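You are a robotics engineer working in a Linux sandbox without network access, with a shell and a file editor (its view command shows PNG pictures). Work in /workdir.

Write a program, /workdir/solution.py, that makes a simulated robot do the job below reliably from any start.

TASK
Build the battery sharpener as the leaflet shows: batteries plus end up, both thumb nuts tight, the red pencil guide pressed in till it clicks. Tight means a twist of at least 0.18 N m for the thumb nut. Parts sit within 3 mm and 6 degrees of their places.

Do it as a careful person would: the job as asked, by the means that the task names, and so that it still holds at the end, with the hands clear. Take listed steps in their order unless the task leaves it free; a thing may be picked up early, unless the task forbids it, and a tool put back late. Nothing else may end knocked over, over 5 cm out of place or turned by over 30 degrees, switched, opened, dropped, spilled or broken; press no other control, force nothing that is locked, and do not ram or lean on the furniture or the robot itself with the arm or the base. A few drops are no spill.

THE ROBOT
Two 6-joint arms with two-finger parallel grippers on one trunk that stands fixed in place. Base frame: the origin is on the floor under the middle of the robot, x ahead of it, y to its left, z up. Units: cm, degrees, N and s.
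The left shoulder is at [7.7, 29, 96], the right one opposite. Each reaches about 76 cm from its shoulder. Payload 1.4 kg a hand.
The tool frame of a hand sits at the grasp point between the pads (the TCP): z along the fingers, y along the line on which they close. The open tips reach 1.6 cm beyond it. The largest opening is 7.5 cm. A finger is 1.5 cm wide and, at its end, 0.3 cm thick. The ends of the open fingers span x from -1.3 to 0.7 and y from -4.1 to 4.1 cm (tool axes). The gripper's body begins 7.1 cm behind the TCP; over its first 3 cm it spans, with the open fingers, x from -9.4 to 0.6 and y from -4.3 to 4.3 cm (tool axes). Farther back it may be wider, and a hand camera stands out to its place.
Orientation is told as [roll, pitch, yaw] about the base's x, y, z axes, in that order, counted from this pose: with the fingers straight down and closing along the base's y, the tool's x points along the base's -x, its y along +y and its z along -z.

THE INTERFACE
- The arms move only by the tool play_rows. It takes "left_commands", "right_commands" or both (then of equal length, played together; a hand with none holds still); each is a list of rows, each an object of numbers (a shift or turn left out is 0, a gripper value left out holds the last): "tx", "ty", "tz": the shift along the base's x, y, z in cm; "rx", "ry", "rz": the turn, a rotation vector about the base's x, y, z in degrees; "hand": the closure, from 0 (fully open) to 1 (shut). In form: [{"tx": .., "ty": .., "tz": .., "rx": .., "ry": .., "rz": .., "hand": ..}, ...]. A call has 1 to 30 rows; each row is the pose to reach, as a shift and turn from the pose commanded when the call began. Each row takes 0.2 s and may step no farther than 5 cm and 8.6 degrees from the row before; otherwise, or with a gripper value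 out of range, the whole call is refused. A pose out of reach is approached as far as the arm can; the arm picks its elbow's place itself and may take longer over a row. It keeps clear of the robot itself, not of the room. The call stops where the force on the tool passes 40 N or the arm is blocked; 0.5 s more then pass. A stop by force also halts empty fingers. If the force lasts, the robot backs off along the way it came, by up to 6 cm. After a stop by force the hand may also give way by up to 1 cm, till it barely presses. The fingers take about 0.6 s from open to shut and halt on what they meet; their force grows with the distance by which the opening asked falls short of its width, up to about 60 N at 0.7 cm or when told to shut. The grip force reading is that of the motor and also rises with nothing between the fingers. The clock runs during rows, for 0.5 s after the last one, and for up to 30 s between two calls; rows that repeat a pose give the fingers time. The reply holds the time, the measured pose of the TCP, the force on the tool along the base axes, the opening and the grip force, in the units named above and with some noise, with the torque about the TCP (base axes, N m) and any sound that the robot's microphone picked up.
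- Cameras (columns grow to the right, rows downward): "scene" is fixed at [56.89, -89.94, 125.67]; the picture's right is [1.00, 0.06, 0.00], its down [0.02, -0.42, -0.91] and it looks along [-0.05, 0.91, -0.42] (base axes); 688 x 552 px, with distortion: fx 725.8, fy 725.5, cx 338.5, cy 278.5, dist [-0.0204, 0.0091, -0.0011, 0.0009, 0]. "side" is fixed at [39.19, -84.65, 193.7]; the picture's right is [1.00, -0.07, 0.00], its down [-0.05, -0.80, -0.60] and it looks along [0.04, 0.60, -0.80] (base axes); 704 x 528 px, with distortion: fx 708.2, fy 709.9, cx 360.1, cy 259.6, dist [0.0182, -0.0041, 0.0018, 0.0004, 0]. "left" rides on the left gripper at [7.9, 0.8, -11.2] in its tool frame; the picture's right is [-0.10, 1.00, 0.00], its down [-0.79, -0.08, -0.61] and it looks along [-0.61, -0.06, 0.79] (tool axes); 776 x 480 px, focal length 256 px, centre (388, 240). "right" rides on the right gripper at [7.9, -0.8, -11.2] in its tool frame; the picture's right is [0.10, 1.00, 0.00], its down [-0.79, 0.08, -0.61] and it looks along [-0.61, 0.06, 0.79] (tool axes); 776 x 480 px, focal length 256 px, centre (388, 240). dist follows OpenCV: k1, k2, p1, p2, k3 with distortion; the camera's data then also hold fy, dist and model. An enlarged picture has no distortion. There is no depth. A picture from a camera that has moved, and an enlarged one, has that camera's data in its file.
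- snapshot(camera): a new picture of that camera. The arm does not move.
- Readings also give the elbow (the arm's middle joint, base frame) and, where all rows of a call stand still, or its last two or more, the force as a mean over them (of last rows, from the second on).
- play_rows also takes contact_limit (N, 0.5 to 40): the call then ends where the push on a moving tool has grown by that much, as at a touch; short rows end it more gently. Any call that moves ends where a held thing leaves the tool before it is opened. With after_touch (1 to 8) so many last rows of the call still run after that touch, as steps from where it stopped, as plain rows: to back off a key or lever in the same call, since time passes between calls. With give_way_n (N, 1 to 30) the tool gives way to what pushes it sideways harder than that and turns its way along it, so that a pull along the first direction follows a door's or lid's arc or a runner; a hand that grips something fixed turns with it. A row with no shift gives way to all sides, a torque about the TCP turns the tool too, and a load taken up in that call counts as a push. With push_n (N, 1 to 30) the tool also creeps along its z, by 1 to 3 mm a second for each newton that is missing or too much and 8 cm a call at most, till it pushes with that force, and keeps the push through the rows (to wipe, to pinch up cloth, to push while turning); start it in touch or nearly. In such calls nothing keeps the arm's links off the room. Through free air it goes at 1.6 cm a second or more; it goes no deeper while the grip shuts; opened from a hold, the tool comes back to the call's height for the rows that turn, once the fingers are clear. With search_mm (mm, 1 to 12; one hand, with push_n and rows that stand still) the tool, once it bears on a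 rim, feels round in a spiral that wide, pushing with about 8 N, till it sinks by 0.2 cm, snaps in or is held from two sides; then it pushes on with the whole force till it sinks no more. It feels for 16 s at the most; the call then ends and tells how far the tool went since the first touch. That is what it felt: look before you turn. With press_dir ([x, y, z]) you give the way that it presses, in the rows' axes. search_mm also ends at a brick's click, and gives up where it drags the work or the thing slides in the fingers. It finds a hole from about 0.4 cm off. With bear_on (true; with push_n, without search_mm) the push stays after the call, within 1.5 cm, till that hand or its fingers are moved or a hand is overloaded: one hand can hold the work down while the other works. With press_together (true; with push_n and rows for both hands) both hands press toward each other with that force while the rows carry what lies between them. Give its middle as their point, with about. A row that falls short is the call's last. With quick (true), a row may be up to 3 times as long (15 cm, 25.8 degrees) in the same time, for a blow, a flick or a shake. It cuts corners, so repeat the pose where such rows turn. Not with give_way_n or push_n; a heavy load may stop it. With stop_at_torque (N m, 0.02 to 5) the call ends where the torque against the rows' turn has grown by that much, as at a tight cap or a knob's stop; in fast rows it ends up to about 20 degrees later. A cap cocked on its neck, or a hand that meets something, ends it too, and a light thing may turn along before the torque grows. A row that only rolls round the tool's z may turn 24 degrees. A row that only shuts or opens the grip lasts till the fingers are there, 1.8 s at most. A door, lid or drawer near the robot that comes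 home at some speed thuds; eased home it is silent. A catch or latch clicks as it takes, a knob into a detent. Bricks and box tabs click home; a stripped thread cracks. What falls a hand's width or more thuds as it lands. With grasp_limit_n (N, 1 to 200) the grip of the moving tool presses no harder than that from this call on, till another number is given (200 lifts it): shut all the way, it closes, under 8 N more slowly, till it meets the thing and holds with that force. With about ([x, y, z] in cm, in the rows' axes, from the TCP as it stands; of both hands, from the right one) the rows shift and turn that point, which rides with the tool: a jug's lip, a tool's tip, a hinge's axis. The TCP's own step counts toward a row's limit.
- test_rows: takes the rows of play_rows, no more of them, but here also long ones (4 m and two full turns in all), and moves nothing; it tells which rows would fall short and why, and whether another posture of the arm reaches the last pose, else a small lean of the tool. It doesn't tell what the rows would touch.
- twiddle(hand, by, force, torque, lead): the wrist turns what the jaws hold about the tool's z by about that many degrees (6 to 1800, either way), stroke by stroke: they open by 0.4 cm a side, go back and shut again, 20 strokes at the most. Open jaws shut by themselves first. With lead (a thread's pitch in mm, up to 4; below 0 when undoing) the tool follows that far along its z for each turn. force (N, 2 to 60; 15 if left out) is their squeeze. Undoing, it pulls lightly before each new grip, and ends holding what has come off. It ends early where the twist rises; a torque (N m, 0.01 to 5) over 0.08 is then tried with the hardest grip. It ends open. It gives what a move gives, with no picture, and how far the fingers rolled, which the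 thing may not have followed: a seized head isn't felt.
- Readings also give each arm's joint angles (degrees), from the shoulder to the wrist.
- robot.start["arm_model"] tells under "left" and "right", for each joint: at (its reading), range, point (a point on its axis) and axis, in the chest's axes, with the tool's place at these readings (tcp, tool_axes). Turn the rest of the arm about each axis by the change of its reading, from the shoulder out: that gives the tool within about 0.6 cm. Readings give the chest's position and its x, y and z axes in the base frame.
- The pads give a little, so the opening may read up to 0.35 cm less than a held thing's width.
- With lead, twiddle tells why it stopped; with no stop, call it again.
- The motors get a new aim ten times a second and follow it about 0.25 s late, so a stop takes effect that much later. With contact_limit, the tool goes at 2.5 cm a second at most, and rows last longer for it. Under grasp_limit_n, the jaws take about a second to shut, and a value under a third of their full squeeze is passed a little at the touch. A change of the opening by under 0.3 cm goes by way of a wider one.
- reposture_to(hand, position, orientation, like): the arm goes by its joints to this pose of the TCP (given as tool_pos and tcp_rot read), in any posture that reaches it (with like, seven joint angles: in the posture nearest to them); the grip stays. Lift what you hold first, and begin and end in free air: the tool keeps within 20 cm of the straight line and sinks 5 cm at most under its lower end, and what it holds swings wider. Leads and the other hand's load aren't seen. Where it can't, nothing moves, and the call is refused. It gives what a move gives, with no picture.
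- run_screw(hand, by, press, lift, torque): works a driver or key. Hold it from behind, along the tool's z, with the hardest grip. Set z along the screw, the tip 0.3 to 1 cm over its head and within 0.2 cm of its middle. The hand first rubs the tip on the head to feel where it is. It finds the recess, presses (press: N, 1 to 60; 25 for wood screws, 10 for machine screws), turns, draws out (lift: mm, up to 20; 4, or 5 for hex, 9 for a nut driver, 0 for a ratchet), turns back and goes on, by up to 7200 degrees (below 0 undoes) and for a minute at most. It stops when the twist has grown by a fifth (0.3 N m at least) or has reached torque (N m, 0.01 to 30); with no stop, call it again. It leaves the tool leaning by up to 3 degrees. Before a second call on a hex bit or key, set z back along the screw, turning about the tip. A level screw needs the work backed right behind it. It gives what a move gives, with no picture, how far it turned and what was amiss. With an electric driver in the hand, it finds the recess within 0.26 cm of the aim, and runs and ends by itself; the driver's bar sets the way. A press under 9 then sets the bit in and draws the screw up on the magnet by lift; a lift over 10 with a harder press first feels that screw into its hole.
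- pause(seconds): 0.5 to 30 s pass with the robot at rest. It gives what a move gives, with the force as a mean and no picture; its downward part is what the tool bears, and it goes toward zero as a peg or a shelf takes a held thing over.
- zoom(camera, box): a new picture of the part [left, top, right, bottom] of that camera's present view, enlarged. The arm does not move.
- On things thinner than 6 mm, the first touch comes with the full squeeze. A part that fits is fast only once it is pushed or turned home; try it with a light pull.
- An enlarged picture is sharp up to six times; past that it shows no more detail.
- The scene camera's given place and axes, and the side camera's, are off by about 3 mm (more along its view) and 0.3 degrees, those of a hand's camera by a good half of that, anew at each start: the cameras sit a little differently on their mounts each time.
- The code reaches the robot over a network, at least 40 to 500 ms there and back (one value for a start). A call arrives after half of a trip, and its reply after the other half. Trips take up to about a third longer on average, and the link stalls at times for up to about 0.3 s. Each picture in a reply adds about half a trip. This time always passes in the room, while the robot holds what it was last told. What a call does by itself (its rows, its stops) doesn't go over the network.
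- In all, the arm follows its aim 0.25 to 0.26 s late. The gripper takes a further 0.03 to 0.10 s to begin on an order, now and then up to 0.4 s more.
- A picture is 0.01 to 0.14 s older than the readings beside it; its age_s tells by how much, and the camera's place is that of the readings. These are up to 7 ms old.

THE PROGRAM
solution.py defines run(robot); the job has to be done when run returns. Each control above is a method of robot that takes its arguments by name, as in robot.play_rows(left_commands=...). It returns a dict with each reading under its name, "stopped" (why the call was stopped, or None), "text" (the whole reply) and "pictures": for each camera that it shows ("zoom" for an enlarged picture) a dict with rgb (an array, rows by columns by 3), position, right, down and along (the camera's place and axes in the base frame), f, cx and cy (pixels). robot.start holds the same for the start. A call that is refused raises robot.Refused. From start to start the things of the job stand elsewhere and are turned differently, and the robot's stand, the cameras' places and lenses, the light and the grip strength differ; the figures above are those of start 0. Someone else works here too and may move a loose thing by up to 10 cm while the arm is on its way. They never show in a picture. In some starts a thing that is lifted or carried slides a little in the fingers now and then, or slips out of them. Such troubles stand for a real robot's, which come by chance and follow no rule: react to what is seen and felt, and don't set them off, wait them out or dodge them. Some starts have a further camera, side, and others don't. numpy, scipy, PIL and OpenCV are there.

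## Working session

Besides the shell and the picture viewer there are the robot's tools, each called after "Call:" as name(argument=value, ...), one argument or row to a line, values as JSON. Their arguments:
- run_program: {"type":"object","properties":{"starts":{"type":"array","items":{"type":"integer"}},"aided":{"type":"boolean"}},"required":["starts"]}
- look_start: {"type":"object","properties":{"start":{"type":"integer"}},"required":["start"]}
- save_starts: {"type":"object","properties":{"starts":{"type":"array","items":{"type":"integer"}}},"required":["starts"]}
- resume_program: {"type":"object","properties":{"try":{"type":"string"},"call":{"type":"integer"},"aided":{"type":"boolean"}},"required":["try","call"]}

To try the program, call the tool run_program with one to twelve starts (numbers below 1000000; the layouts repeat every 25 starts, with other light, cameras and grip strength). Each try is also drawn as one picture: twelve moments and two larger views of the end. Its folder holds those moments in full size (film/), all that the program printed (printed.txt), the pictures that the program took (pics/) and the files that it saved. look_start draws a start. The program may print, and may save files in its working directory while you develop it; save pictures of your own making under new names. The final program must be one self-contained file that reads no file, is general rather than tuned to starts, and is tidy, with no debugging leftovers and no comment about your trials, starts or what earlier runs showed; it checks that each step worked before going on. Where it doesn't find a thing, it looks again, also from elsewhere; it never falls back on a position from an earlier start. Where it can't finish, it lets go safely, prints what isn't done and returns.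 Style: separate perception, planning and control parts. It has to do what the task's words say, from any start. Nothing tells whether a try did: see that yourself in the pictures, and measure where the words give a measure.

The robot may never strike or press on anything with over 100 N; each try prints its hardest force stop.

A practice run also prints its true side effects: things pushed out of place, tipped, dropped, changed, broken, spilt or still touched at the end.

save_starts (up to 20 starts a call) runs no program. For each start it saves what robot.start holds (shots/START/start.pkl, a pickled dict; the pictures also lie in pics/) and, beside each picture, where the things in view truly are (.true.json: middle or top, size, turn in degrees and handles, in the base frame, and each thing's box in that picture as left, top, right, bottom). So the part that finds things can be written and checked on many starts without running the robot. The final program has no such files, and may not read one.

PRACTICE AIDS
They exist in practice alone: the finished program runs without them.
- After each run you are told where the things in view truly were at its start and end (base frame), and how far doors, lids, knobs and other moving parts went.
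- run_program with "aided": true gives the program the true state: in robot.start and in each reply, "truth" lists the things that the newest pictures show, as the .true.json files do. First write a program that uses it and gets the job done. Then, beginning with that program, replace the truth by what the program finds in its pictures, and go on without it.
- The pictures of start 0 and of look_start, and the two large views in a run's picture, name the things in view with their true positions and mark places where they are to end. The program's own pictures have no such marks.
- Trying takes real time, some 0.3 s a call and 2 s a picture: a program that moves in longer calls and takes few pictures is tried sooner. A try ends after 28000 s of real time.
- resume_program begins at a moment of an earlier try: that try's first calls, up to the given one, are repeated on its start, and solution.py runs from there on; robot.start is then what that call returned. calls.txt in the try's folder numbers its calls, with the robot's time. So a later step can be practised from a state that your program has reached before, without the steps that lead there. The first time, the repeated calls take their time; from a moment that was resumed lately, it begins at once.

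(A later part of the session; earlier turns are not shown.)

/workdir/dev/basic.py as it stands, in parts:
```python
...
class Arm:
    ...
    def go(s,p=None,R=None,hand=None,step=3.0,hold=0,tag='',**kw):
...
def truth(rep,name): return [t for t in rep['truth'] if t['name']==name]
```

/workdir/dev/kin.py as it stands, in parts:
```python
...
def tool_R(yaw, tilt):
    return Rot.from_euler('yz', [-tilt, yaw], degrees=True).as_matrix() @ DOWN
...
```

```bash
cd /workdir/runs/003_start8; grep -v "truth': " printed.txt | cut -c1-210 | sed 's/  */ /g' | head -100; ls pics
```

```text
/workdir/runs/003_start8 ['shots', 'solution.py', 'dev', 'pics', 'start0', 'runs'] 2
 t=3.0 cmd [45. 15. 92.] err [0.07 0.02 0.07] rot [-0. -0.3 -0.2] F [-8.6 3.5 -2.2] T [-0.02 0.01 -0.02] w 7.49 gf 0.0 q [21.4 45.8 54.1 79.8 90. -3.8] 
time: 3.0
left_tool_pos: [45.07, 15.02, 92.07]
left_tcp_rot: [0.1, -0.3, -25.2]
left_ft_force: [-8.6, 3.5, -2.2]
left_torque: [-0.02, 0.01, -0.02]
left_grip_width: 7.49
left_grasp_force: 0.0
left_joint angles: [21.4, 45.8, 0.0, 54.1, 79.8, 90.0, -3.8]
left_elbow: [25.5, 22.55, 114.7]
right_tool_pos: [32.24, -22.74, 96.11]
right_tcp_rot: [0.3, 0.0, 0.1]
right_ft_force: [0.5, -0.5, -0.5]
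right_torque: [-0.03, -0.01, 0.0]
right_grip_width: 7.52
right_grasp_force: 0.1
right_joint angles: [13.2, 9.4, 0.0, 98.7, 71.8, 89.7, 13.1]
right_elbow: [11.92, -28.69, 122.04]
left joints allow a turn about the tool's z of: [110.0, -120.0]
chest position: [-0.0, 0.0, 96.0]
chest axes: [[1.0, 0.0, 0.0], [0.0, 1.0, 0.0], [0.0, 0.0, 1.0]]
dict_keys(['stopped', 'text', 'time', 'left_tool_pos', 'left_tcp_rot', 'left_ft_force', 'left_torque', 'left_grip_width', 'left_grasp_force', 'left_joint angles', 'left_elbow', 'right_tool_pos', 'right_tcp_rot'
 t=4.4 cmd [45. 15. 92.] err [0.09 0. 0.08] rot [-0.2 -0.4 -0.2] F [-5.2 2.4 -2.2] T [ 0.04 -0.03 0. ] w 7.49 gf 0.1 q [21.4 45.7 54.1 79.7 90. -3.8] 
x t=5.3 cmd [45.1 15. 92. ] err [ 0.01 -0.02 0.01] rot [-0.1 -0.3 -0.2] F [-10. 4.2 -2.8] T [ 0.01 -0.04 0. ] w 7.49 gf 0.1 q [21.4 46.1 53.6 80. 90. -3.8] 
x t=6.3 cmd [45.2 15. 92. ] err [ 0.07 0. -0.01] rot [-0.1 -0.3 -0.1] F [-5.3 2.2 -2.1] T [ 0.01 -0.02 -0.02] w 7.49 gf 0.1 q [21.3 46.4 53.1 80.2 90. -3.8] 
x t=7.2 cmd [45.3 15. 92. ] err [-0.03 0. 0. ] rot [-0.1 -0.3 -0.1] F [-4.3 1.9 -1.7] T [ 0. -0.09 0. ] w 7.49 gf 0.1 q [21.3 46.4 53.1 80.2 90. -3.8] 
x t=8.2 cmd [45.4 15. 92. ] err [ 0.05 -0.03 -0.07] rot [-0.1 -0.2 -0.1] F [-4.8 1.7 -1.6] T [0. 0.02 0.03] w 7.49 gf 0.0 q [21.2 47.2 51.9 80.6 90. -3.8] 
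x t=9.2 cmd [45.5 15. 92. ] err [ 0.05 -0.02 0.01] rot [-0.1 -0.3 -0.1] F [-5.1 1.7 -1.6] T [0.03 0. 0. ] w 7.49 gf 0.0 q [21.2 47.5 51.3 81. 90. -3.8] 
x t=10.1 cmd [45.6 15. 92. ] err [-0.04 -0.02 0.01] rot [-0.1 -0.3 0. ] F [-5.1 1.3 -1.4] T [-0.03 0. 0.03] w 7.49 gf 0.1 q [21.2 47.5 51.3 81. 90. -3.8] 
x t=11.1 cmd [45.7 15. 92. ] err [ 0.01 -0.04 -0.03] rot [-0.1 -0.3 0. ] F [-10. 3.2 -2. ] T [-0.05 -0.04 0.01] w 7.49 gf 0.2 q [21.2 47.9 50.6 81.2 90. -3.9] 
x t=12.1 cmd [45.8 15. 92. ] err [-0. -0.01 -0.07] rot [-0.1 -0.3 0. ] F [-6.5 1.7 -1.8] T [0.01 0.02 0.06] w 7.49 gf 0.1 q [21.1 48.2 50.1 81.4 90. -3.9] 
-x t=13.1 cmd [45.7 15. 92. ] err [ 0.01 -0.03 -0.13] rot [-0. -0.1 -0.1] F [-8.6 3.2 -3.1] T [-0.06 -0.02 0.01] w 7.49 gf 0.0 q [21.1 48.2 50.2 81.4 90. -3.9] 
-x t=14.0 cmd [45.6 15. 92. ] err [-0.01 -0.04 -0.11] rot [-0. -0.1 -0.1] F [ 9.2 -4.2 1.8] T [-0.02 0.07 -0.03] w 7.49 gf 0.1 q [21.2 47.9 50.8 81.2 90. -3.9] 
-x t=15.0 cmd [45.5 15. 92. ] err [ 0.07 -0.03 -0.13] rot [ 0. 0. -0.1] F [ 5.1 -2.9 0.7] T [-0.01 0.01 -0.07] w 7.49 gf 0.1 q [21.2 47.9 50.8 81.3 90. -3.9] 
-x t=15.9 cmd [45.4 15. 92. ] err [-0.02 0.04 -0.06] rot [ 0. 0.1 -0.1] F [ 6.4 -2.6 1.1] T [0.01 0.01 0. ] w 7.49 gf 0.1 q [21.2 47.3 51.7 81. 90. -3.9] 
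-x t=16.9 cmd [45.3 15. 92. ] err [ 0.03 0.06 -0.04] rot [ 0. 0.1 -0.1] F [ 4.5 -1.7 0.6] T [ 0.01 0.02 -0.01] w 7.49 gf 0.0 q [21.2 47.2 51.9 81. 90. -3.9] 
-x t=17.9 cmd [45.2 15. 92. ] err [-0.01 0.03 -0.05] rot [ 0. 0.1 -0.2] F [ 5. -1.8 0.5] T [-0.02 0.05 -0.02] w 7.49 gf 0.0 q [21.3 46.7 52.7 80.7 90. -3.9] 
-x t=18.8 cmd [45.1 15. 92. ] err [ 0.04 0.07 -0.1 ] rot [ 0. 0.1 -0.2] F [ 5. -2.2 0.4] T [ 0. 0.05 -0.02] w 7.49 gf 0.0 q [21.3 46.5 53.2 80.4 90. -3.9] 
-x t=19.8 cmd [45. 15. 92.] err [-0.02 0.06 -0.09] rot [ 0. 0.1 -0.2] F [ 6.6 -1.8 1.9] T [-0.01 0.02 -0.05] w 7.49 gf 0.0 q [21.4 46. 54.2 79.9 90. -3.9] 
y t=20.7 cmd [45. 15.1 92. ] err [-0.04 0.04 -0.1 ] rot [ 0. 0. -0.2] F [ 6.5 -2.5 0.9] T [0. 0.01 0.02] w 7.49 gf 0.2 q [21.3 45.8 54.6 79.7 90. -3.9] 
y t=21.7 cmd [45. 15.2 92. ] err [-0.12 -0.03 -0.06] rot [ 0. 0.1 -0.2] F [ 4.9 -3. 1.6] T [0. 0.06 0.02] w 7.49 gf 0.0 q [21.3 45.6 54.8 79.7 90. -3.9] 
y t=22.7 cmd [45. 15.3 92. ] err [-0.07 0.03 -0.14] rot [ 0. 0.1 -0.1] F [ 0.1 -1.1 -1. ] T [-0.01 -0.02 0.02] w 7.49 gf 0.0 q [21.1 45.6 55. 79.6 90. -4. ] 
y t=23.7 cmd [45. 15.4 92. ] err [-0.04 -0.03 -0.13] rot [ 0. 0.1 -0. ] F [ 4.4 -0.3 1. ] T [0.01 0.01 0.01] w 7.49 gf 0.0 q [21. 45.5 55. 79.5 90. -4. ] 
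y t=24.7 cmd [45. 15.5 92. ] err [-0.02 -0.06 -0.12] rot [ 0. 0.1 -0. ] F [ 4.5 -1.5 1.4] T [0.01 0. 0.07] w 7.49 gf 0.2 q [20.9 45.5 55. 79.5 90. -4.1] 
y t=25.6 cmd [45. 15.6 92. ] err [ 0.02 -0.08 -0.12] rot [ 0. 0.1 -0. ] F [ 4.9 -2.3 1.8] T [-0.02 0.05 0.03] w 7.49 gf 0.0 q [20.8 45.5 55. 79.5 90. -4.2] 
y t=26.6 cmd [45. 15.7 92. ] err [ 0. -0.05 -0.03] rot [-0. -0.1 -0. ] F [-0.3 -0.6 -1. ] T [-0.06 0. 0.05] w 7.49 gf 0.1 q [20.7 45.3 55.3 79.4 90. -4.4] 
y t=27.6 cmd [45. 15.8 92. ] err [-0.05 -0.02 -0.12] rot [ 0. 0.1 -0. ] F [-3.4 0. -1.1] T [-0.02 -0.01 0.06] w 7.49 gf 0.0 q [20.6 45.1 55.8 79.2 90. -4.5] 
-y t=28.5 cmd [45. 15.7 92. ] err [-0.01 0.03 -0.07] rot [ 0. 0. -0.1] F [ 2.8 -1.1 0.1] T [-0.01 -0.02 0.02] w 7.49 gf 0.0 q [20.6 45.1 55.7 79.2 90. -4.5] 
-y t=29.5 cmd [45. 15.6 92. ] err [-0.01 -0.01 0.01] rot [-0.1 -0.2 -0.2] F [ 0.8 -0.4 0.7] T [ 0.02 -0.01 0.03] w 7.49 gf 0.1 q [20.8 45.1 55.4 79.3 90. -4.5] 
-y t=30.5 cmd [45. 15.5 92. ] err [0. 0.08 0. ] rot [-0.1 -0.2 -0.2] F [-2.8 1.6 -1.2] T [ 0. -0.03 0.02] w 7.49 gf 0.1 q [20.8 45.1 55.4 79.3 90. -4.5] 
-y t=31.4 cmd [45. 15.4 92. ] err [-0.01 0.07 -0.08] rot [-0.1 -0.2 -0.3] F [-4.3 2.7 -0.9] T [ 0. -0.02 -0.03] w 7.49 gf 0.1 q [20.9 45.3 55.3 79.3 90. -4.4] 
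-y t=32.4 cmd [45. 15.3 92. ] err [ 0.07 0.05 -0.02] rot [-0.1 -0.2 -0.3] F [-4.9 1.5 -1.2] T [-0.03 -0.02 0.01] w 7.49 gf 0.1 q [21. 45.4 55. 79.4 90. -4.3] 
-y t=33.4 cmd [45. 15.2 92. ] err [ 0.03 0.1 -0.03] rot [-0.1 -0.3 -0.3] F [-3.7 1.4 -0.4] T [-0.01 -0.02 0. ] w 7.49 gf 0.1 q [21.1 45.4 55. 79.4 90. -4.2] 
-y t=34.4 cmd [45. 15.1 92. ] err [0.08 0.06 0.02] rot [-0.1 -0.3 -0.3] F [-4.5 1.9 -1.3] T [-0.01 0. -0.07] w 7.49 gf 0.1 q [21.2 45.7 54.4 79.6 90. -4.1] 
-y t=35.3 cmd [45. 15. 92.] err [ 0.06 0.11 -0.02] rot [-0.1 -0.3 -0.3] F [-3.4 1.3 -1.3] T [-0.03 -0.01 -0.01] w 7.49 gf 0.1 q [21.3 45.7 54.4 79.6 90. -4. ] 
z t=36.3 cmd [45. 15. 92.2] err [0.08 0.06 0. ] rot [-0.1 -0.3 -0.3] F [ 3.5 -0.3 -0.5] T [ 0.03 -0.05 -0.02] w 7.49 gf 0.1 q [21.3 45.8 53.7 80.2 90. -4. ] 
z t=37.2 cmd [45. 15. 92.4] err [0.07 0.09 0.02] rot [-0.1 -0.3 -0.3] F [-4.3 2.5 -1. ] T [-0.01 -0.03 -0.02] w 7.49 gf 0.1 q [21.3 45.9 53.1 80.7 90. -4. ] 
z t=38.2 cmd [45. 15. 92.6] err [-0.01 0.15 -0.15] rot [-0. -0.1 -0.3] F [-5.6 2.7 -1.6] T [ 0.02 -0.03 0.01] w 7.49 gf 0.0 q [21.3 45.8 53.2 80.9 90. -4. ] 
z t=39.2 cmd [45. 15. 92.8] err [0.07 0.03 0.02] rot [-0.1 -0.3 -0.3] F [-4.9 2.4 -1.5] T [-0.03 -0.02 -0.06] w 7.49 gf 0.1 q [21.4 46. 52. 81.7 90. -3.9] 
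z t=40.1 cmd [45. 15. 93.] err [ 0.05 0.04 -0.01] rot [-0.1 -0.2 -0.2] F [-5.5 2.2 -1.9] T [-0.03 -0.05 -0.01] w 7.49 gf 0.1 q [21.4 46. 51.6 82.2 90. -3.9] 
z t=41.1 cmd [45. 15. 93.2] err [ 0.06 0.07 -0.05] rot [-0.1 -0.3 -0.2] F [-4.6 2.2 -1.9] T [-0.01 -0.01 0.02] w 7.49 gf 0.1 q [21.3 46.2 51. 82.6 90. -3.9] 
z t=42.0 cmd [45. 15. 93.4] err [ 0.04 0.05 -0.04] rot [-0.1 -0.2 -0.2] F [ 8.3 -3.3 2.2] T [-0.03 0.03 -0.02] w 7.49 gf 0.1 q [21.4 46.3 50.3 83.2 90. -3.9] 
z t=43.0 cmd [45. 15. 93.6] err [ 0.02 0.05 -0.04] rot [-0.1 -0.2 -0.2] F [-1.5 1.3 -2.6] T [-0.03 -0.06 -0.06] w 7.49 gf 0.0 q [21.4 46.3 49.7 83.7 90. -3.8] 
-z t=44.0 cmd [45. 15. 93.4] err [0.05 0.06 0.08] rot [-0.1 -0.2 -0.2] F [-0.4 0.1 1. ] T [0. 0.04 0.01] w 7.49 gf 0.0 q [21.4 46.4 49.9 83.6 90. -3.8] 
-z t=44.9 cmd [45. 15. 93.2] err [ 0.03 0.09 -0.01] rot [-0. -0.1 -0.2] F [ 3.7 -1.9 1.2] T [ 0. 0.03 -0.02] w 7.49 gf 0.1 q [21.3 46.3 50.7 83. 90. -3.8] 
-z t=45.9 cmd [45. 15. 93.] err [-0.1 0.07 -0.08] rot [ 0. 0.1 -0.2] F [ 5.7 -2.4 1.1] T [ 0.01 0.02 -0.06] w 7.49 gf 0.2 q [21.4 46.1 51.7 82.3 90. -3.8] 
-z t=46.9 cmd [45. 15. 92.8] err [-0.07 0.05 -0. ] rot [ 0. 0.1 -0.2] F [ 3.8 -2.2 1.2] T [ 0.02 0.02 -0.02] w 7.49 gf 0.0 q [21.4 46.1 51.9 82. 90. -3.8] 
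-z t=47.8 cmd [45. 15. 92.6] err [-0.07 0.06 0.01] rot [ 0. 0. -0.2] F [ 8.6 -3.1 1.8] T [0. 0.04 0.01] w 7.49 gf 0.0 q [21.4 45.9 52.7 81.4 90. -3.8] 
-z t=48.8 cmd [45. 15. 92.4] err [-0.07 0.08 -0.02] rot [ 0. 0. -0.2] F [ 8.5 -2.4 1.9] T [-0.01 0.04 0. ] w 7.49 gf 0.1 q [21.4 45.9 53.3 80.9 90. -3.8] 
-z t=49.8 cmd [45. 15. 92.2] err [-0.1 0.08 -0.06] rot [ 0. 0.1 -0.2] F [ 6.7 -3.2 1.6] T [ 0.01 0.05 -0.03] w 7.49 gf 0.1 q [21.4 45.8 54. 80.3 90. -3.8] 
-z t=50.7 cmd [45. 15. 92.] err [-0.14 0.14 -0.01] rot [ 0. 0.1 -0.2] F [ 5.8 -1.6 0.6] T [0.01 0.04 0.01] w 7.49 gf 0.0 q [21.4 45.6 54.8 79.8 90. -3.8] 
35.01546597480774
time: 53.5
left_tool_pos: [44.85, 15.15, 91.99]
left_tcp_rot: [0.0, 0.1, -25.2]
left_ft_force: [4.3, -1.3, 0.7]
left_mean force: [4.35, -1.58, 0.75]
left_torque: [0.05, 0.04, -0.02]
left_grip_width: 7.49
left_grasp_force: 0.0
left_joint angles: [21.4, 45.5, 0.0, 54.8, 79.8, 90.0, -3.8]
left_elbow: [25.21, 22.5, 114.51]
right_tool_pos: [32.23, -22.74, 96.11]
right_tcp_rot: [0.3, 0.0, 0.1]
right_ft_force: [0.1, 0.4, -0.8]
right_mean force: [0.09, -0.04, -0.16]
right_torque: [0.0, 0.02, 0.03]
right_grip_width: 7.52
right_grasp_force: 0.0
right_joint angles: [13.2, 9.4, 0.0, 98.7, 71.8, 89.7, 13.1]
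right_elbow: [11.92, -28.69, 122.04]
chest position: [-0.0, 0.0, 96.0]
chest axes: [[1.0, 0.0, 0.0], [0.0, 1.0, 0.0], [0.0, 0.0, 1.0]]
taken 1.6142966747283936
 t=56.4 cmd [56. 3. 90.] err [0.03 0.08 0.03] rot [ 0. -0.1 -0.1] F [ 9.7 -4.8 1.9] T [ 0.03 0.04 -0.06] w 7.49 gf 0.0 q [28.2 54.1 46.1 49.6 89.1 -1.8] 
000_left.json
000_left.png
000_right.json
000_right.png
000_scene.json
000_scene.png
000_side.json
000_side.png
061_left.json
061_left.png
064_left.json
064_left.png
065_scene.json
065_scene.png
```

```bash
cd /workdir/dev; cat > mont.py <<'EOF'
#!/usr/bin/env python3
import sys,glob
from PIL import Image,ImageDraw
# usage: mont.py out cols scale files...
out,cols,sc=sys.argv[1],int(sys.argv[2]),float(sys.argv[3])
fs=sys.argv[4:]
ims=[Image.open(f).convert('RGB') for f in fs]
ims=[im.resize((int(im.width*sc),int(im.height*sc)),Image.LANCZOS) for im in ims]
w=max(i.width for i in ims);h=max(i.height for i in ims)
W=Image.new('RGB',(w*cols,h*((len(ims)+cols-1)//cols)))
for i,im in enumerate(ims):
    ImageDraw.Draw(im).text((3,3),fs[i].split('/')[-1][:-4],fill=(255,255,0))
    W.paste(im,((i%cols)*w,(i//cols)*h))
W.save(out)
EOF
chmod +x mont.py; cd ../runs/003_start8/pics; ../../../dev/mont.py /tmp/a.png 2 1 061_left.png 064_left.png 065_scene.png 000_side.png
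```

```text
(no output)
```

View /tmp/a.png

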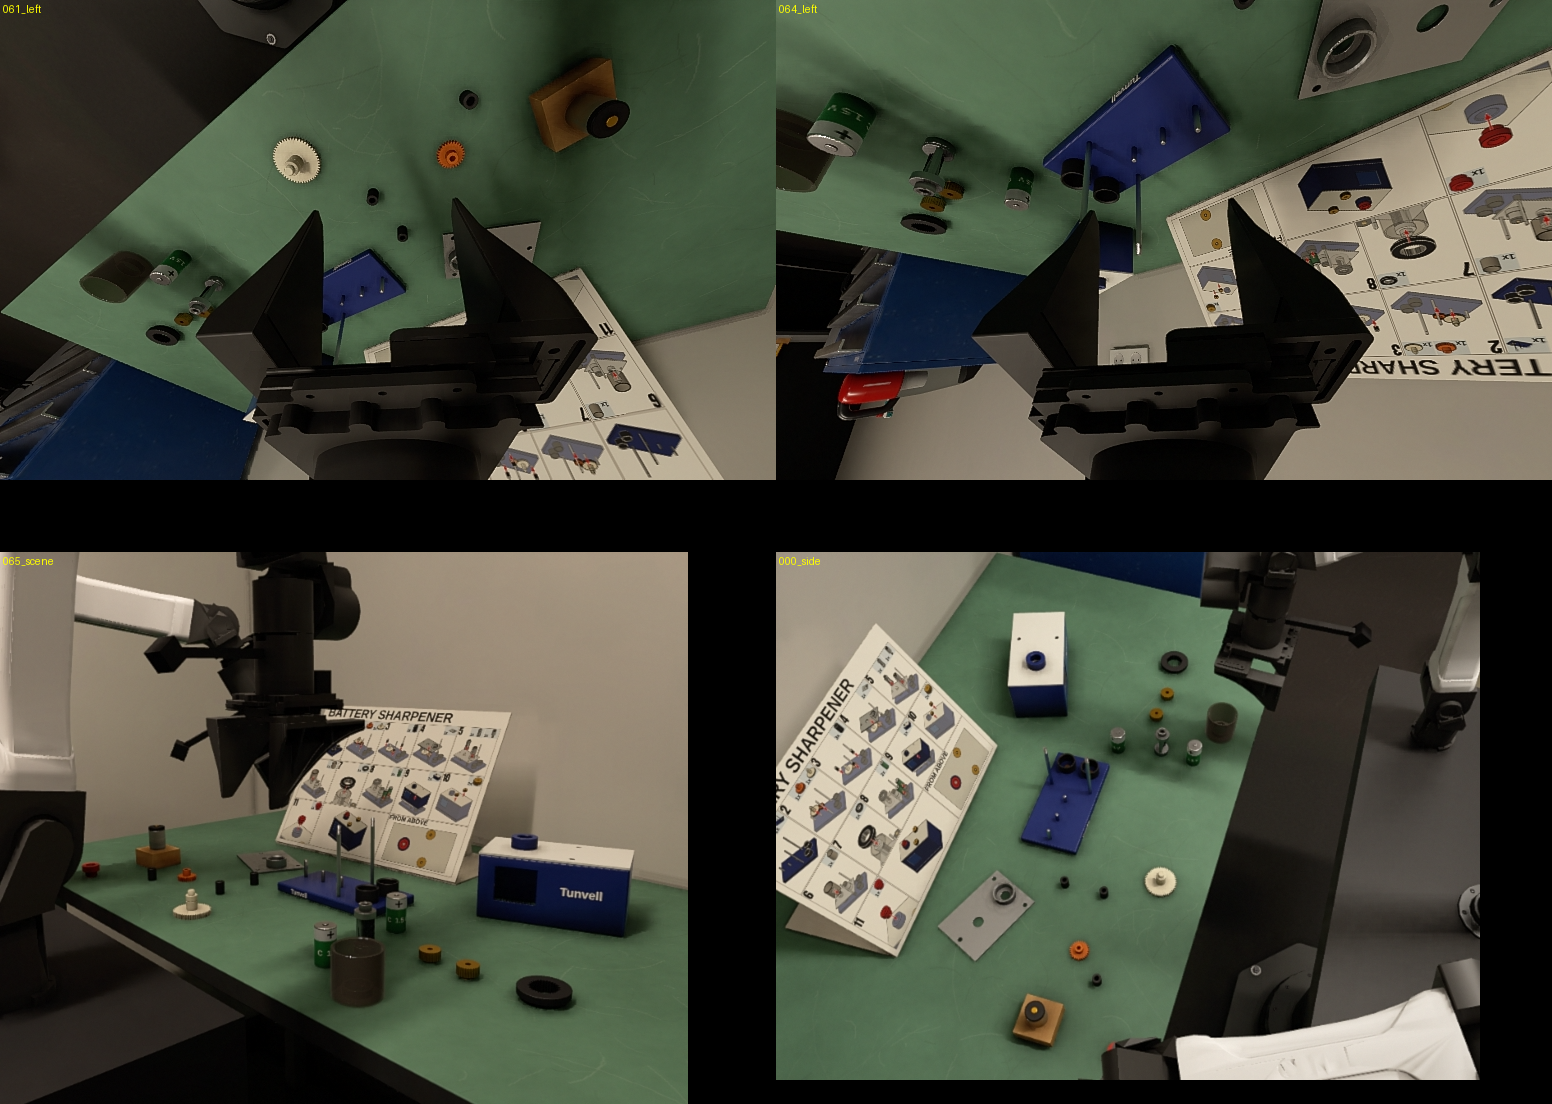

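```bash
cd /workdir/dev; cat >> basic.py <<'EOF'
def project(pic,P):
    P=np.atleast_2d(P)-pic['position']
    z=P@pic['along'];x=P@pic['right']/z;y=P@pic['down']/z
    if pic.get('dist') is not None:
        k1,k2,p1,p2,k3=pic['dist'];r2=x*x+y*y;g=1+k1*r2+k2*r2**2+k3*r2**3
        x,y=x*g+2*p1*x*y+p2*(r2+2*x*x),y*g+p1*(r2+2*y*y)+2*p2*x*y
    return np.c_[pic['f']*x+pic['cx'],pic.get('fy',pic['f'])*y+pic['cy']]
def zoom_at(robot,cam,pic,P,w):
    u,v=project(pic,P)[0];H,W=pic['rgb'].shape[:2];h=w*H/W
    l=int(np.clip(u-w/2,0,W-w));t=int(np.clip(v-h/2,0,H-h))
    return robot.zoom(camera=cam,box=[l,t,int(l+w),int(t+h)])
import sys,builtins
LOG=open('log.txt','a')
def print(*a,**k): builtins.print(*a,file=LOG,flush=True)
EOF
cd /workdir; cat > solution.py <<'EOF'
import sys,os,time;sys.path.insert(0,'/workdir/dev')
from basic import *
def run(robot):
    L=Arm(robot,'left');Rr=Arm(robot,'right')
    s=robot.start
    # gripper views
    for cam in ('scene','side'):
        pic=s['pictures'][cam]
    Rr.go([30,-48,92],tool_R(0,0))
    for yaw,hand in ((0,0),(-80,0),(-80,1),(0,1),(80,0.6)):
        Rr.go(R=tool_R(yaw,0),hand=hand,hold=5)
        r=robot.snapshot(camera='scene')
        robot.snapshot(camera='right')
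    Rr.go([30,-40,100],tool_R(0,0),hand=0)
    b=np.array(truth(s,'sharpener base')[0]['centre']);yaw=np.radians(truth(s,'sharpener base')[0]['yaw'])
    ex=np.array([np.cos(yaw),np.sin(yaw),0]);ey=np.array([-ex[1],ex[0],0])
    # pull the base by the short post
    post=b-7.5*ex;post[2]=77.2
    L.go(post+[0,0,12],tool_R(-20,35))
    robot.snapshot(camera='left')
    L.go(post+[0,0,3],tool_R(-20,35))
    robot.snapshot(camera='left')
    L.go(post,hand=0.3)
    robot.snapshot(camera='left')
    L.go(hand=1,hold=5,grasp_limit_n=30)
    robot.snapshot(camera='left')
    for i in range(5): L.go(L.cp+[-2,0,0],step=0.5)
    robot.snapshot(camera='left')
    L.go(hand=0.3,hold=3)
    L.go(L.cp+[-3,0,15])
EOF
```

```text
(no output)
```

Call:
run_program(
  starts=[9],
  aided=true,
)

```text
start 9: the program ran to its end; ended at 43 s after 33 calls; force stops 1, the hardest at 40 N; side effects: none; picture: runs/004_start9/film.png
truly, at the start (base frame, cm): sharpener base middle [56.8, 1.9, 80.0], turned -90.0 degrees; drive gear middle [39.5, 11.0, 75.7], turned -117.0 degrees; idler gear middle [43.7, 21.4, 74.8], turned -128.0 degrees; spacer middle [48.6, 10.6, 75.0], turned -106.0 degrees; spacer middle [62.8, 20.5, 75.0], turned -57.0 degrees; spacer middle [67.4, 21.1, 75.0], turned -70.0 degrees; gear deck middle [64.0, 32.1, 74.9], turned -78.0 degrees; motor middle [51.6, 43.2, 77.8], turned -99.0 degrees; cutter head middle [50.9, -11.0, 77.0], turned -101.0 degrees; shavings cup middle [44.5, -20.5, 76.7], turned -119.0 degrees; ring gear middle [46.4, -28.9, 74.7], turned -88.0 degrees; battery middle [57.7, -12.6, 76.5], turned -64.0 degrees; battery middle [52.8, -22.7, 76.5], turned -87.0 degrees; sharpener hood middle [65.0, -25.9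, 79.4], turned -89.0 degrees; thumb nut middle [53.4, -30.2, 74.7], turned -115.0 degrees; thumb nut middle [53.2, -38.4, 74.7], turned -91.0 degrees
truly, at the end (base frame, cm): sharpener base middle [51.6, 2.2, 80.0], turned -58.0 degrees; drive gear middle [39.5, 11.0, 75.7], turned -117.0 degrees; idler gear middle [43.7, 21.4, 74.8], turned -128.0 degrees; spacer middle [46.6, 11.1, 75.0], turned -114.0 degrees; spacer middle [62.8, 20.5, 75.0], turned -57.0 degrees; spacer middle [67.4, 21.1, 75.0], turned -70.0 degrees; gear deck middle [64.0, 32.1, 74.9], turned -78.0 degrees; motor middle [51.6, 43.2, 77.8], turned -99.0 degrees; cutter head middle [50.9, -11.0, 77.0], turned -101.0 degrees; shavings cup middle [44.5, -20.5, 76.7], turned -119.0 degrees; ring gear middle [46.4, -28.9, 74.7], turned -88.0 degrees; battery middle [57.7, -12.6, 76.5], turned -64.0 degrees; battery middle [52.8, -22.7, 76.5], turned -87.0 degrees; sharpener hood middle [65.0, -25.9, 79.4], turned -89.0 degrees; thumb nut middle [53.4, -30.2, 74.7], turned -115.0 degrees; thumb nut middle [53.2, -38.4, 74.7], turned -91.0 degrees
```

```bash
cd /workdir/runs/004_start9; cat log.txt | sed 's/  */ /g' | cut -c1-260; cd pics; ls *.png | tr '\n' ' '; ../../../dev/mont.py /tmp/a.png 3 0.8 $(ls *_scene.png | tail -5) $(ls *_right.png | tail -2) $(ls *_left.png | tail -5)
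```

```text
 t=3.0 cmd [ 30. -48. 92.] err [-0.05 0.2 0.15] rot [-0.4 0.2 0. ] F [-3.4 2.4 -1.8] T [-0.08 -0.03 -0.06] w 7.49 gf 0.1 q [-31.9 14.9 101.1 63.9 90.4 -32. ] 
 t=4.8 cmd [ 30. -48. 92.] err [-0.04 0.19 0.15] rot [-0.4 0.2 0. ] F [-3. 1.8 -0.1] T [-0.02 0.05 -0.01] w 7.49 gf 0.0 q [-31.9 14.9 101.1 63.9 90.5 -31.9] 
 t=9.0 cmd [ 30. -48. 92.] err [-0.01 -0.05 -0.05] rot [0.2 0.2 0.2] F [ 0.7 0.2 -1.4] T [-0.01 -0.02 0. ] w 7.49 gf 0.0 q [-42. 15.1 101.2 63.9 90.1 37.8] 
 t=11.4 cmd [ 30. -48. 92.] err [-0.01 -0.05 -0.03] rot [-0.1 -0. 0.2] F [-0.3 1. 0.1] T [-0.02 0.05 0.02] w 0.00 gf 37.6 q [-42. 14.9 101.5 63.6 90.1 37.8] 
 t=15.6 cmd [ 30. -48. 92.] err [ 0.09 0.05 -0.01] rot [ 0.1 0.1 -0.3] F [-2.1 0.1 -0.3] T [-0.02 -0.03 -0.03] w 0.00 gf 37.5 q [-32.2 15.6 100.6 64. 90. -31.9] 
 t=19.7 cmd [ 30. -48. 92.] err [-0.03 0.02 -0.07] rot [0.1 0.1 0. ] F [ 2.8 -0.7 0.3] T [0. 0. 0.] w 3.00 gf 0.0 q [ -28.9 4.1 114.2 61.8 90. -108.8] 
 t=22.9 cmd [ 30. -40. 100.] err [ 0.07 -0.07 0.16] rot [-0.1 -0.2 0.3] F [-2.2 -0.3 -0.6] T [0.04 0.01 0.06] w 7.51 gf 0.0 q [-19.4 6.4 92.9 80.5 90.1 -19.7] 
 t=26.7 cmd [56.8 9.4 89.2] err [-0.17 0.02 0.14] rot [-0.1 0. 0. ] F [-5.7 2.7 -1.1] T [ 0.01 0.1 -0.05] w 7.49 gf 0.0 q [22.4 41.8 71.4 31.9 91.3 2. ] 
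 t=27.9 cmd [56.8 9.4 80.2] err [-0.09 0.35 0.3 ] rot [-0.1 -0.2 0.2] F [ 0.4 -0.7 1.7] T [0.01 0.06 0.04] w 7.49 gf 0.1 q [22. 48.1 81.5 15.2 91.2 1.9] 
 t=29.1 cmd [56.8 9.4 77.2] err [-0.12 0.39 0.99] rot [-0.2 -0. 0.3] F [ 2.6 -1.2 1. ] T [-0.02 0.05 -0.03] w 5.28 gf 0.0 q [21.9 50.5 82.7 11.6 91.1 1.9] stopped in row 1 (left hand): the force on the tool passed its limit at 40 N (the readings are from after
 t=32.8 cmd [56.8 9.4 77.2] err [-0.01 0.68 0.94] rot [ 0.5 -0.4 0.6] F [-0.7 1.8 1.6] T [-0.15 0.03 0.04] w 0.58 gf 29.9 q [21.8 50.6 82.7 11.6 91.9 1.7] 
 t=34.2 cmd [54.8 9.4 77.2] err [0.29 0.62 1.03] rot [ 0. -0.9 1.1] F [ 9.9 -0.8 0.3] T [-0.22 0.15 -0.06] w 0.57 gf 29.4 q [22.6 47.1 89.5 7.7 92.4 2.8] 
 t=35.6 cmd [52.8 9.4 77.2] err [0.31 0.66 0.98] rot [-0.2 -0.7 1. ] F [ 5.8 0.6 -0.5] T [-0.21 0.11 0.04] w 0.57 gf 29.7 q [23.5 43.8 95.8 4.7 92.7 3.6] 
 t=37.0 cmd [50.8 9.4 77.2] err [0.33 0.59 0.98] rot [-0.4 -1. 1. ] F [ 7.7 -1.3 0.3] T [-0.25 0.13 0.01] w 0.57 gf 30.0 q [ 24.6 40.6 102.1 1.4 93.2 4.6] 
 t=38.3 cmd [48.8 9.4 77.2] err [0.19 0.35 0.98] rot [-0.7 -0.8 0.7] F [ 4.9 -2.5 -0.4] T [-0.01 0.11 0.06] w 0.54 gf 29.3 q [ 26. 37.6 107.7 -1.1 93.6 5.6] 
 t=39.7 cmd [46.8 9.4 77.2] err [0.38 0.13 0.96] rot [-1.2 -1. 0.4] F [ 4.7 -3.3 -0.4] T [-0.01 0.07 0.02] w 0.57 gf 29.5 q [ 27.2 35. 112.7 -3.9 93.8 6.6] 
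 t=41.6 cmd [46.8 9.4 77.2] err [-0.08 0.38 0.84] rot [-0.7 0. 0.5] F [ 2.6 -1. -2.4] T [-0.04 -0.04 0.04] w 5.22 gf 0.0 q [ 27.2 34.8 112.8 -2.6 93.9 6.7] 
 t=43.3 cmd [43.8 9.4 92.2] err [-0.16 0.43 0.87] rot [-0.4 0.1 0.3] F [ 1.7 0.2 -2.5] T [-0.02 -0.09 0. ] w 5.22 gf 0.1 q [ 29.4 13.6 104.8 26.9 95.2 8.2] 
000_left.png 000_right.png 000_scene.png 000_side.png 003_scene.png 004_right.png 006_scene.png 007_right.png 009_scene.png 010_right.png 012_scene.png 013_right.png 015_scene.png 016_right.png 020_left.png 022_left.png 024_left.png 027_left.png 034_left.png 
```

View /tmp/a.png

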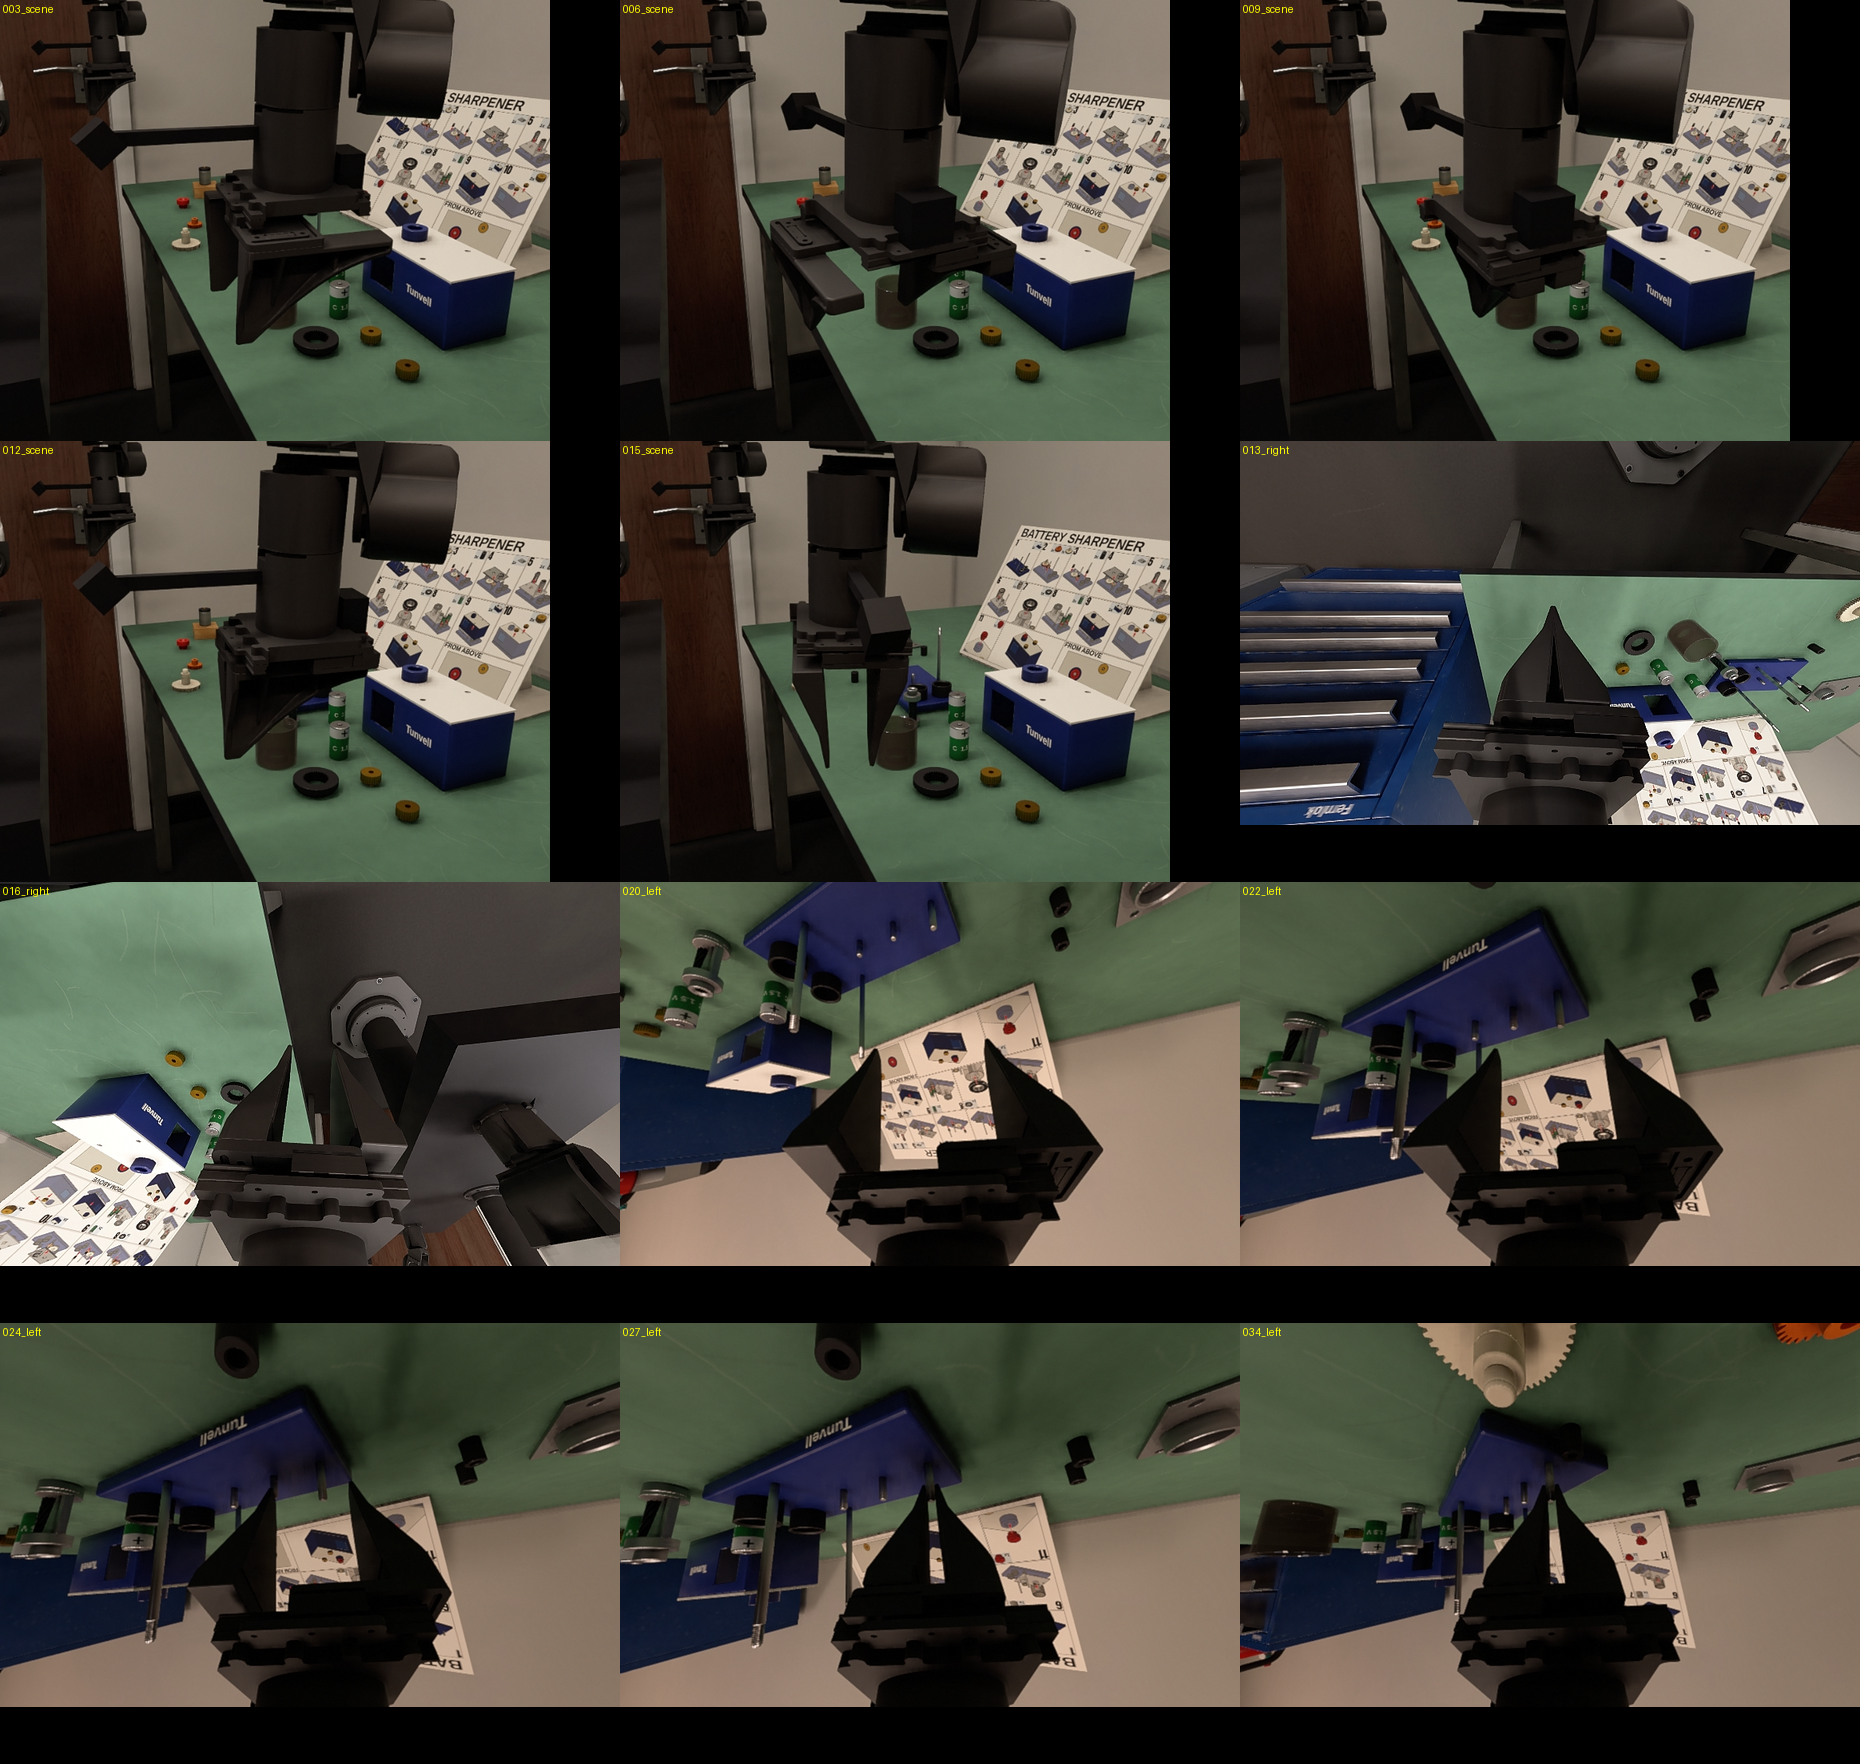

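```bash
cd /workdir/dev; cat > util.py <<'EOF'
import json,numpy as np,glob,os
from PIL import Image
def load(path):
    d=json.load(open(path[:-4]+'.json'))
    p={k:(np.array(v) if isinstance(v,list) else v) for k,v in d.items()}
    p['rgb']=np.array(Image.open(path).convert('RGB'));return p
def ray(p,u,v):
    return p['along']+p['right']*(u-p['cx'])/p['f']+p['down']*(v-p['cy'])/p['f']
def onz(p,u,v,z):
    d=ray(p,u,v);return p['position']+d*(z-p['position'][2])/d[2]
def height(p,u,v,xy):
    d=ray(p,u,v);t=((xy[:2]-p['position'][:2])@d[:2])/(d[:2]@d[:2]);return (p['position']+t*d)[2]
EOF
cat > /tmp/t.py <<'EOF'
import sys;sys.path.insert(0,'/workdir/dev')
from util import *
np.set_printoptions(precision=2,suppress=True)
D='/workdir/runs/002_start0/pics/'
p=load(D+'008_zoom.png')
z=75.5
C=[onz(p,*uv,z) for uv in [(46,358),(200,250),(656,355),(526,484)]]
print(C,[np.linalg.norm(C[i]-C[i-1]) for i in range(4)])
c=np.mean(C,0);ex=(C[2]+C[3]-C[0]-C[1]);ex/=np.linalg.norm(ex);ey=np.array([-ex[1],ex[0],0]);print(c,np.degrees(np.arctan2(ex[1],ex[0])))
def loc(P): return np.array([(P-c)@ex,(P-c)@ey])
for n,b,t,w in [('post',(152,305),(148,236),18),('drive',(242,328),(240,282),18),('idler',(337,351),(336,307),18),('rodn',(357,414),(349,127),17),('rodf',(460,327),(456,51),17),('welln',(486,424),(487,371),100),('wellf',(547,370),(548,317),97)]:
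    P=onz(p,*b,z);print(n,loc(P),height(p,*t,P)-74,w*((P-p['position'])@p['along'])/p['f'])
print(height(p,47,389,C[0])-74)
z=74.3
C=[onz(p,*uv,z) for uv in [(32,140),(159,69),(408,129),(286,204)]]
print(C,[np.linalg.norm(C[i]-C[i-1]) for i in range(4)])
c=np.mean(C,0);ex=(C[2]+C[3]-C[0]-C[1]);ex/=np.linalg.norm(ex);ey=np.array([-ex[1],ex[0],0]);print(c,np.degrees(np.arctan2(ex[1],ex[0])))
for n,b,t,w in [('h0',(113,105),(113,105),18),('h1',(185,123),(185,123),43),('h2',(268,189),(268,189),19),('h3',(369,127),(369,127),18),('collar',(301,151),(300,120),86),('in',(301,151),(300,120),68)]:
    P=onz(p,*b,z);print(n,loc(P),height(p,*t,P)-74,w*((P-p['position'])@p['along'])/p['f'])
p=load(D+'013_zoom.png')
z=83.4
C=[onz(p,*uv,z) for uv in [(50,129),(191,47),(637,195),(511,298)]]
print(C,[np.linalg.norm(C[i]-C[i-1]) for i in range(4)])
c=np.mean(C,0);ex=(C[2]+C[3]-C[0]-C[1]);ex/=np.linalg.norm(ex);ey=np.array([-ex[1],ex[0],0]);print(c,np.degrees(np.arctan2(ex[1],ex[0])))
for n,b,t,w in [('h0',(344,214),(344,214),23),('h1',(439,147),(439,147),21),('collar',(236,122),(237,88),96),('in',(236,122),(237,88),54)]:
    P=onz(p,*b,z);print(n,loc(P),height(p,*t,P)-74,w*((P-p['position'])@p['along'])/p['f'])
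def rev(pic,name,base,items):
    p=load(D+pic);P=onz(p,*base,74);print(name,P)
    for (u,v,w) in items:
        h=height(p,u,v,P);Q=np.r_[P[:2],h];print('    z %.2f d %.2f'%(h-74,w*((Q-p['position'])@p['along'])/p['f']))
rev('009_zoom.png','guide',(211,458),[(211,458,72),(208,428,98),(206,401,100),(206,401,58)])
rev('009_zoom.png','idler',(424,374),[(424,374,100),(423,358,100),(420,326,44),(420,326,22)])
rev('010_zoom.png','drive',(288,300),[(288,300,214),(287,279,214),(280,230,64),(279,203,66),(277,180,42)])
rev('010_zoom.png','spacer',(486,412),[(486,412,60),(481,341,60),(481,341,30)])
rev('011_zoom.png','cutter',(111,374),[(111,374,102),(110,341,104),(102,222,104),(101,194,106),(99,168,66),(99,168,46)])
rev('011_zoom.png','cup',(517,378),[(517,378,224),(516,191,232),(516,191,208)])
rev('012_zoom.png','ring',(195,393),[(194,372,256),(193,342,258),(193,340,150),(193,340,128)])
rev('012_zoom.png','nut',(280,187),[(280,175,112),(280,134,112),(280,134,29)])
rev('014_zoom.png','bat',(220,304),[(220,304,126),(224,160,128),(225,101,130),(225,92,34)])
EOF
python3 /tmp/t.py | sed 's/np.float64//g;s/array//g'
```

```text
[([34.68,  4.46, 75.5 ]), ([38.67, 13.29, 75.5 ]), ([55.71,  5.89, 75.5 ]), ([51.74, -3.24, 75.5 ])] [(18.724688805255298), (9.69748705892778), (18.586148598844932), (9.957138239427081)]
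[45.2  5.1 75.5] -23.886604415881905
post [-8.36  0.24] 4.2314178122849455 0.6432919389673101
drive [-4.54  0.17] 3.3064318179963124 0.6338535809699631
idler [-0.68  0.19] 3.208936678492705 0.624688123600073
rodn [ 2.21 -3.42] 11.943189397391194 0.567506845341086
rodf [2.25 3.75] 11.984382089825402 0.599020407918124
welln [ 6.37 -2.06] 3.4872544546640256 3.318206221675515
wellf [6.44 2.27] 3.537758526915127 3.3266336812817596
0.2901456505281317
[([29.77, 25.67, 74.3 ]), ([33.7 , 33.54, 74.3 ]), ([45.04, 27.68, 74.3 ]), ([40.96, 20.08, 74.3 ])] [(12.51345854110591), (8.792171756669303), (12.764805671066599), (8.633956912139398)]
[37.36 26.74 74.3 ] -26.94788311137214
h0 [-5.65  0.21] 0.30000000000001137 0.7566448187385977
h1 [-1.91  0.19] 0.29999999999999716 1.7836635782023122
h2 [ 4.81 -3.51] 0.30000000000001137 0.7517218302847022
h3 [4.91 3.68] 0.29999999999999716 0.7444633849827598
collar [3.86 0.23] 1.6718963043136341 3.4955005411307214
in [3.86 0.23] 1.6718963043136341 2.7638841488010355
[([65.44, -4.86, 83.4 ]), ([71.74,  3.  , 83.4 ]), ([86.27, -9.01, 83.4 ]), ([ 79.96, -16.69,  83.4 ])] [(18.726499288084693), (10.071811649997052), (18.853352851293963), (9.944981694726103)]
[75.85 -6.89 83.4 ] -39.378021414682195
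h0 [ 2.32 -3.5 ] 9.400000000000006 0.8202784597534463
h1 [2.3  3.63] 9.400000000000006 0.7895095555784928
collar [-4.43  0.29] 10.836759975472972 3.6836322992150663
in [-4.43  0.29] 10.836759975472972 2.0720431683084746
guide [19.56 24.08 74.  ]
    z 0.00 d 2.07
    z 0.94 d 2.81
    z 1.78 d 2.86
    z 1.78 d 1.66
idler [24.23 30.57 74.  ]
    z 0.00 d 3.01
    z 0.52 d 3.00
    z 1.56 d 1.32
    z 1.56 d 0.66
drive [25.16  8.53 74.  ]
    z 0.00 d 5.33
    z 0.58 d 5.32
    z 1.95 d 1.58
    z 2.68 d 1.63
    z 3.31 d 1.03
spacer [31.4   3.09 74.  ]
    z 0.00 d 1.42
    z 1.90 d 1.41
    z 1.90 d 0.71
cutter [ 41.59 -14.    74.  ]
    z 0.00 d 2.52
    z 0.96 d 2.56
    z 4.38 d 2.52
    z 5.17 d 2.56
    z 5.90 d 1.59
    z 5.90 d 1.11
cup [ 51.62 -13.6   74.  ]
    z 0.00 d 5.53
    z 5.36 d 5.58
    z 5.36 d 5.01
ring [ 61.46 -24.9   74.  ]
    z 0.56 d 5.56
    z 1.36 d 5.58
    z 1.41 d 3.24
    z 1.41 d 2.77
nut [ 63.74 -17.18  74.  ]
    z 0.34 d 2.64
    z 1.49 d 2.63
    z 1.49 d 0.68
bat [59.56  7.27 74.  ]
    z 0.00 d 2.61
    z 3.33 d 2.62
    z 4.67 d 2.64
    z 4.87 d 0.69
```

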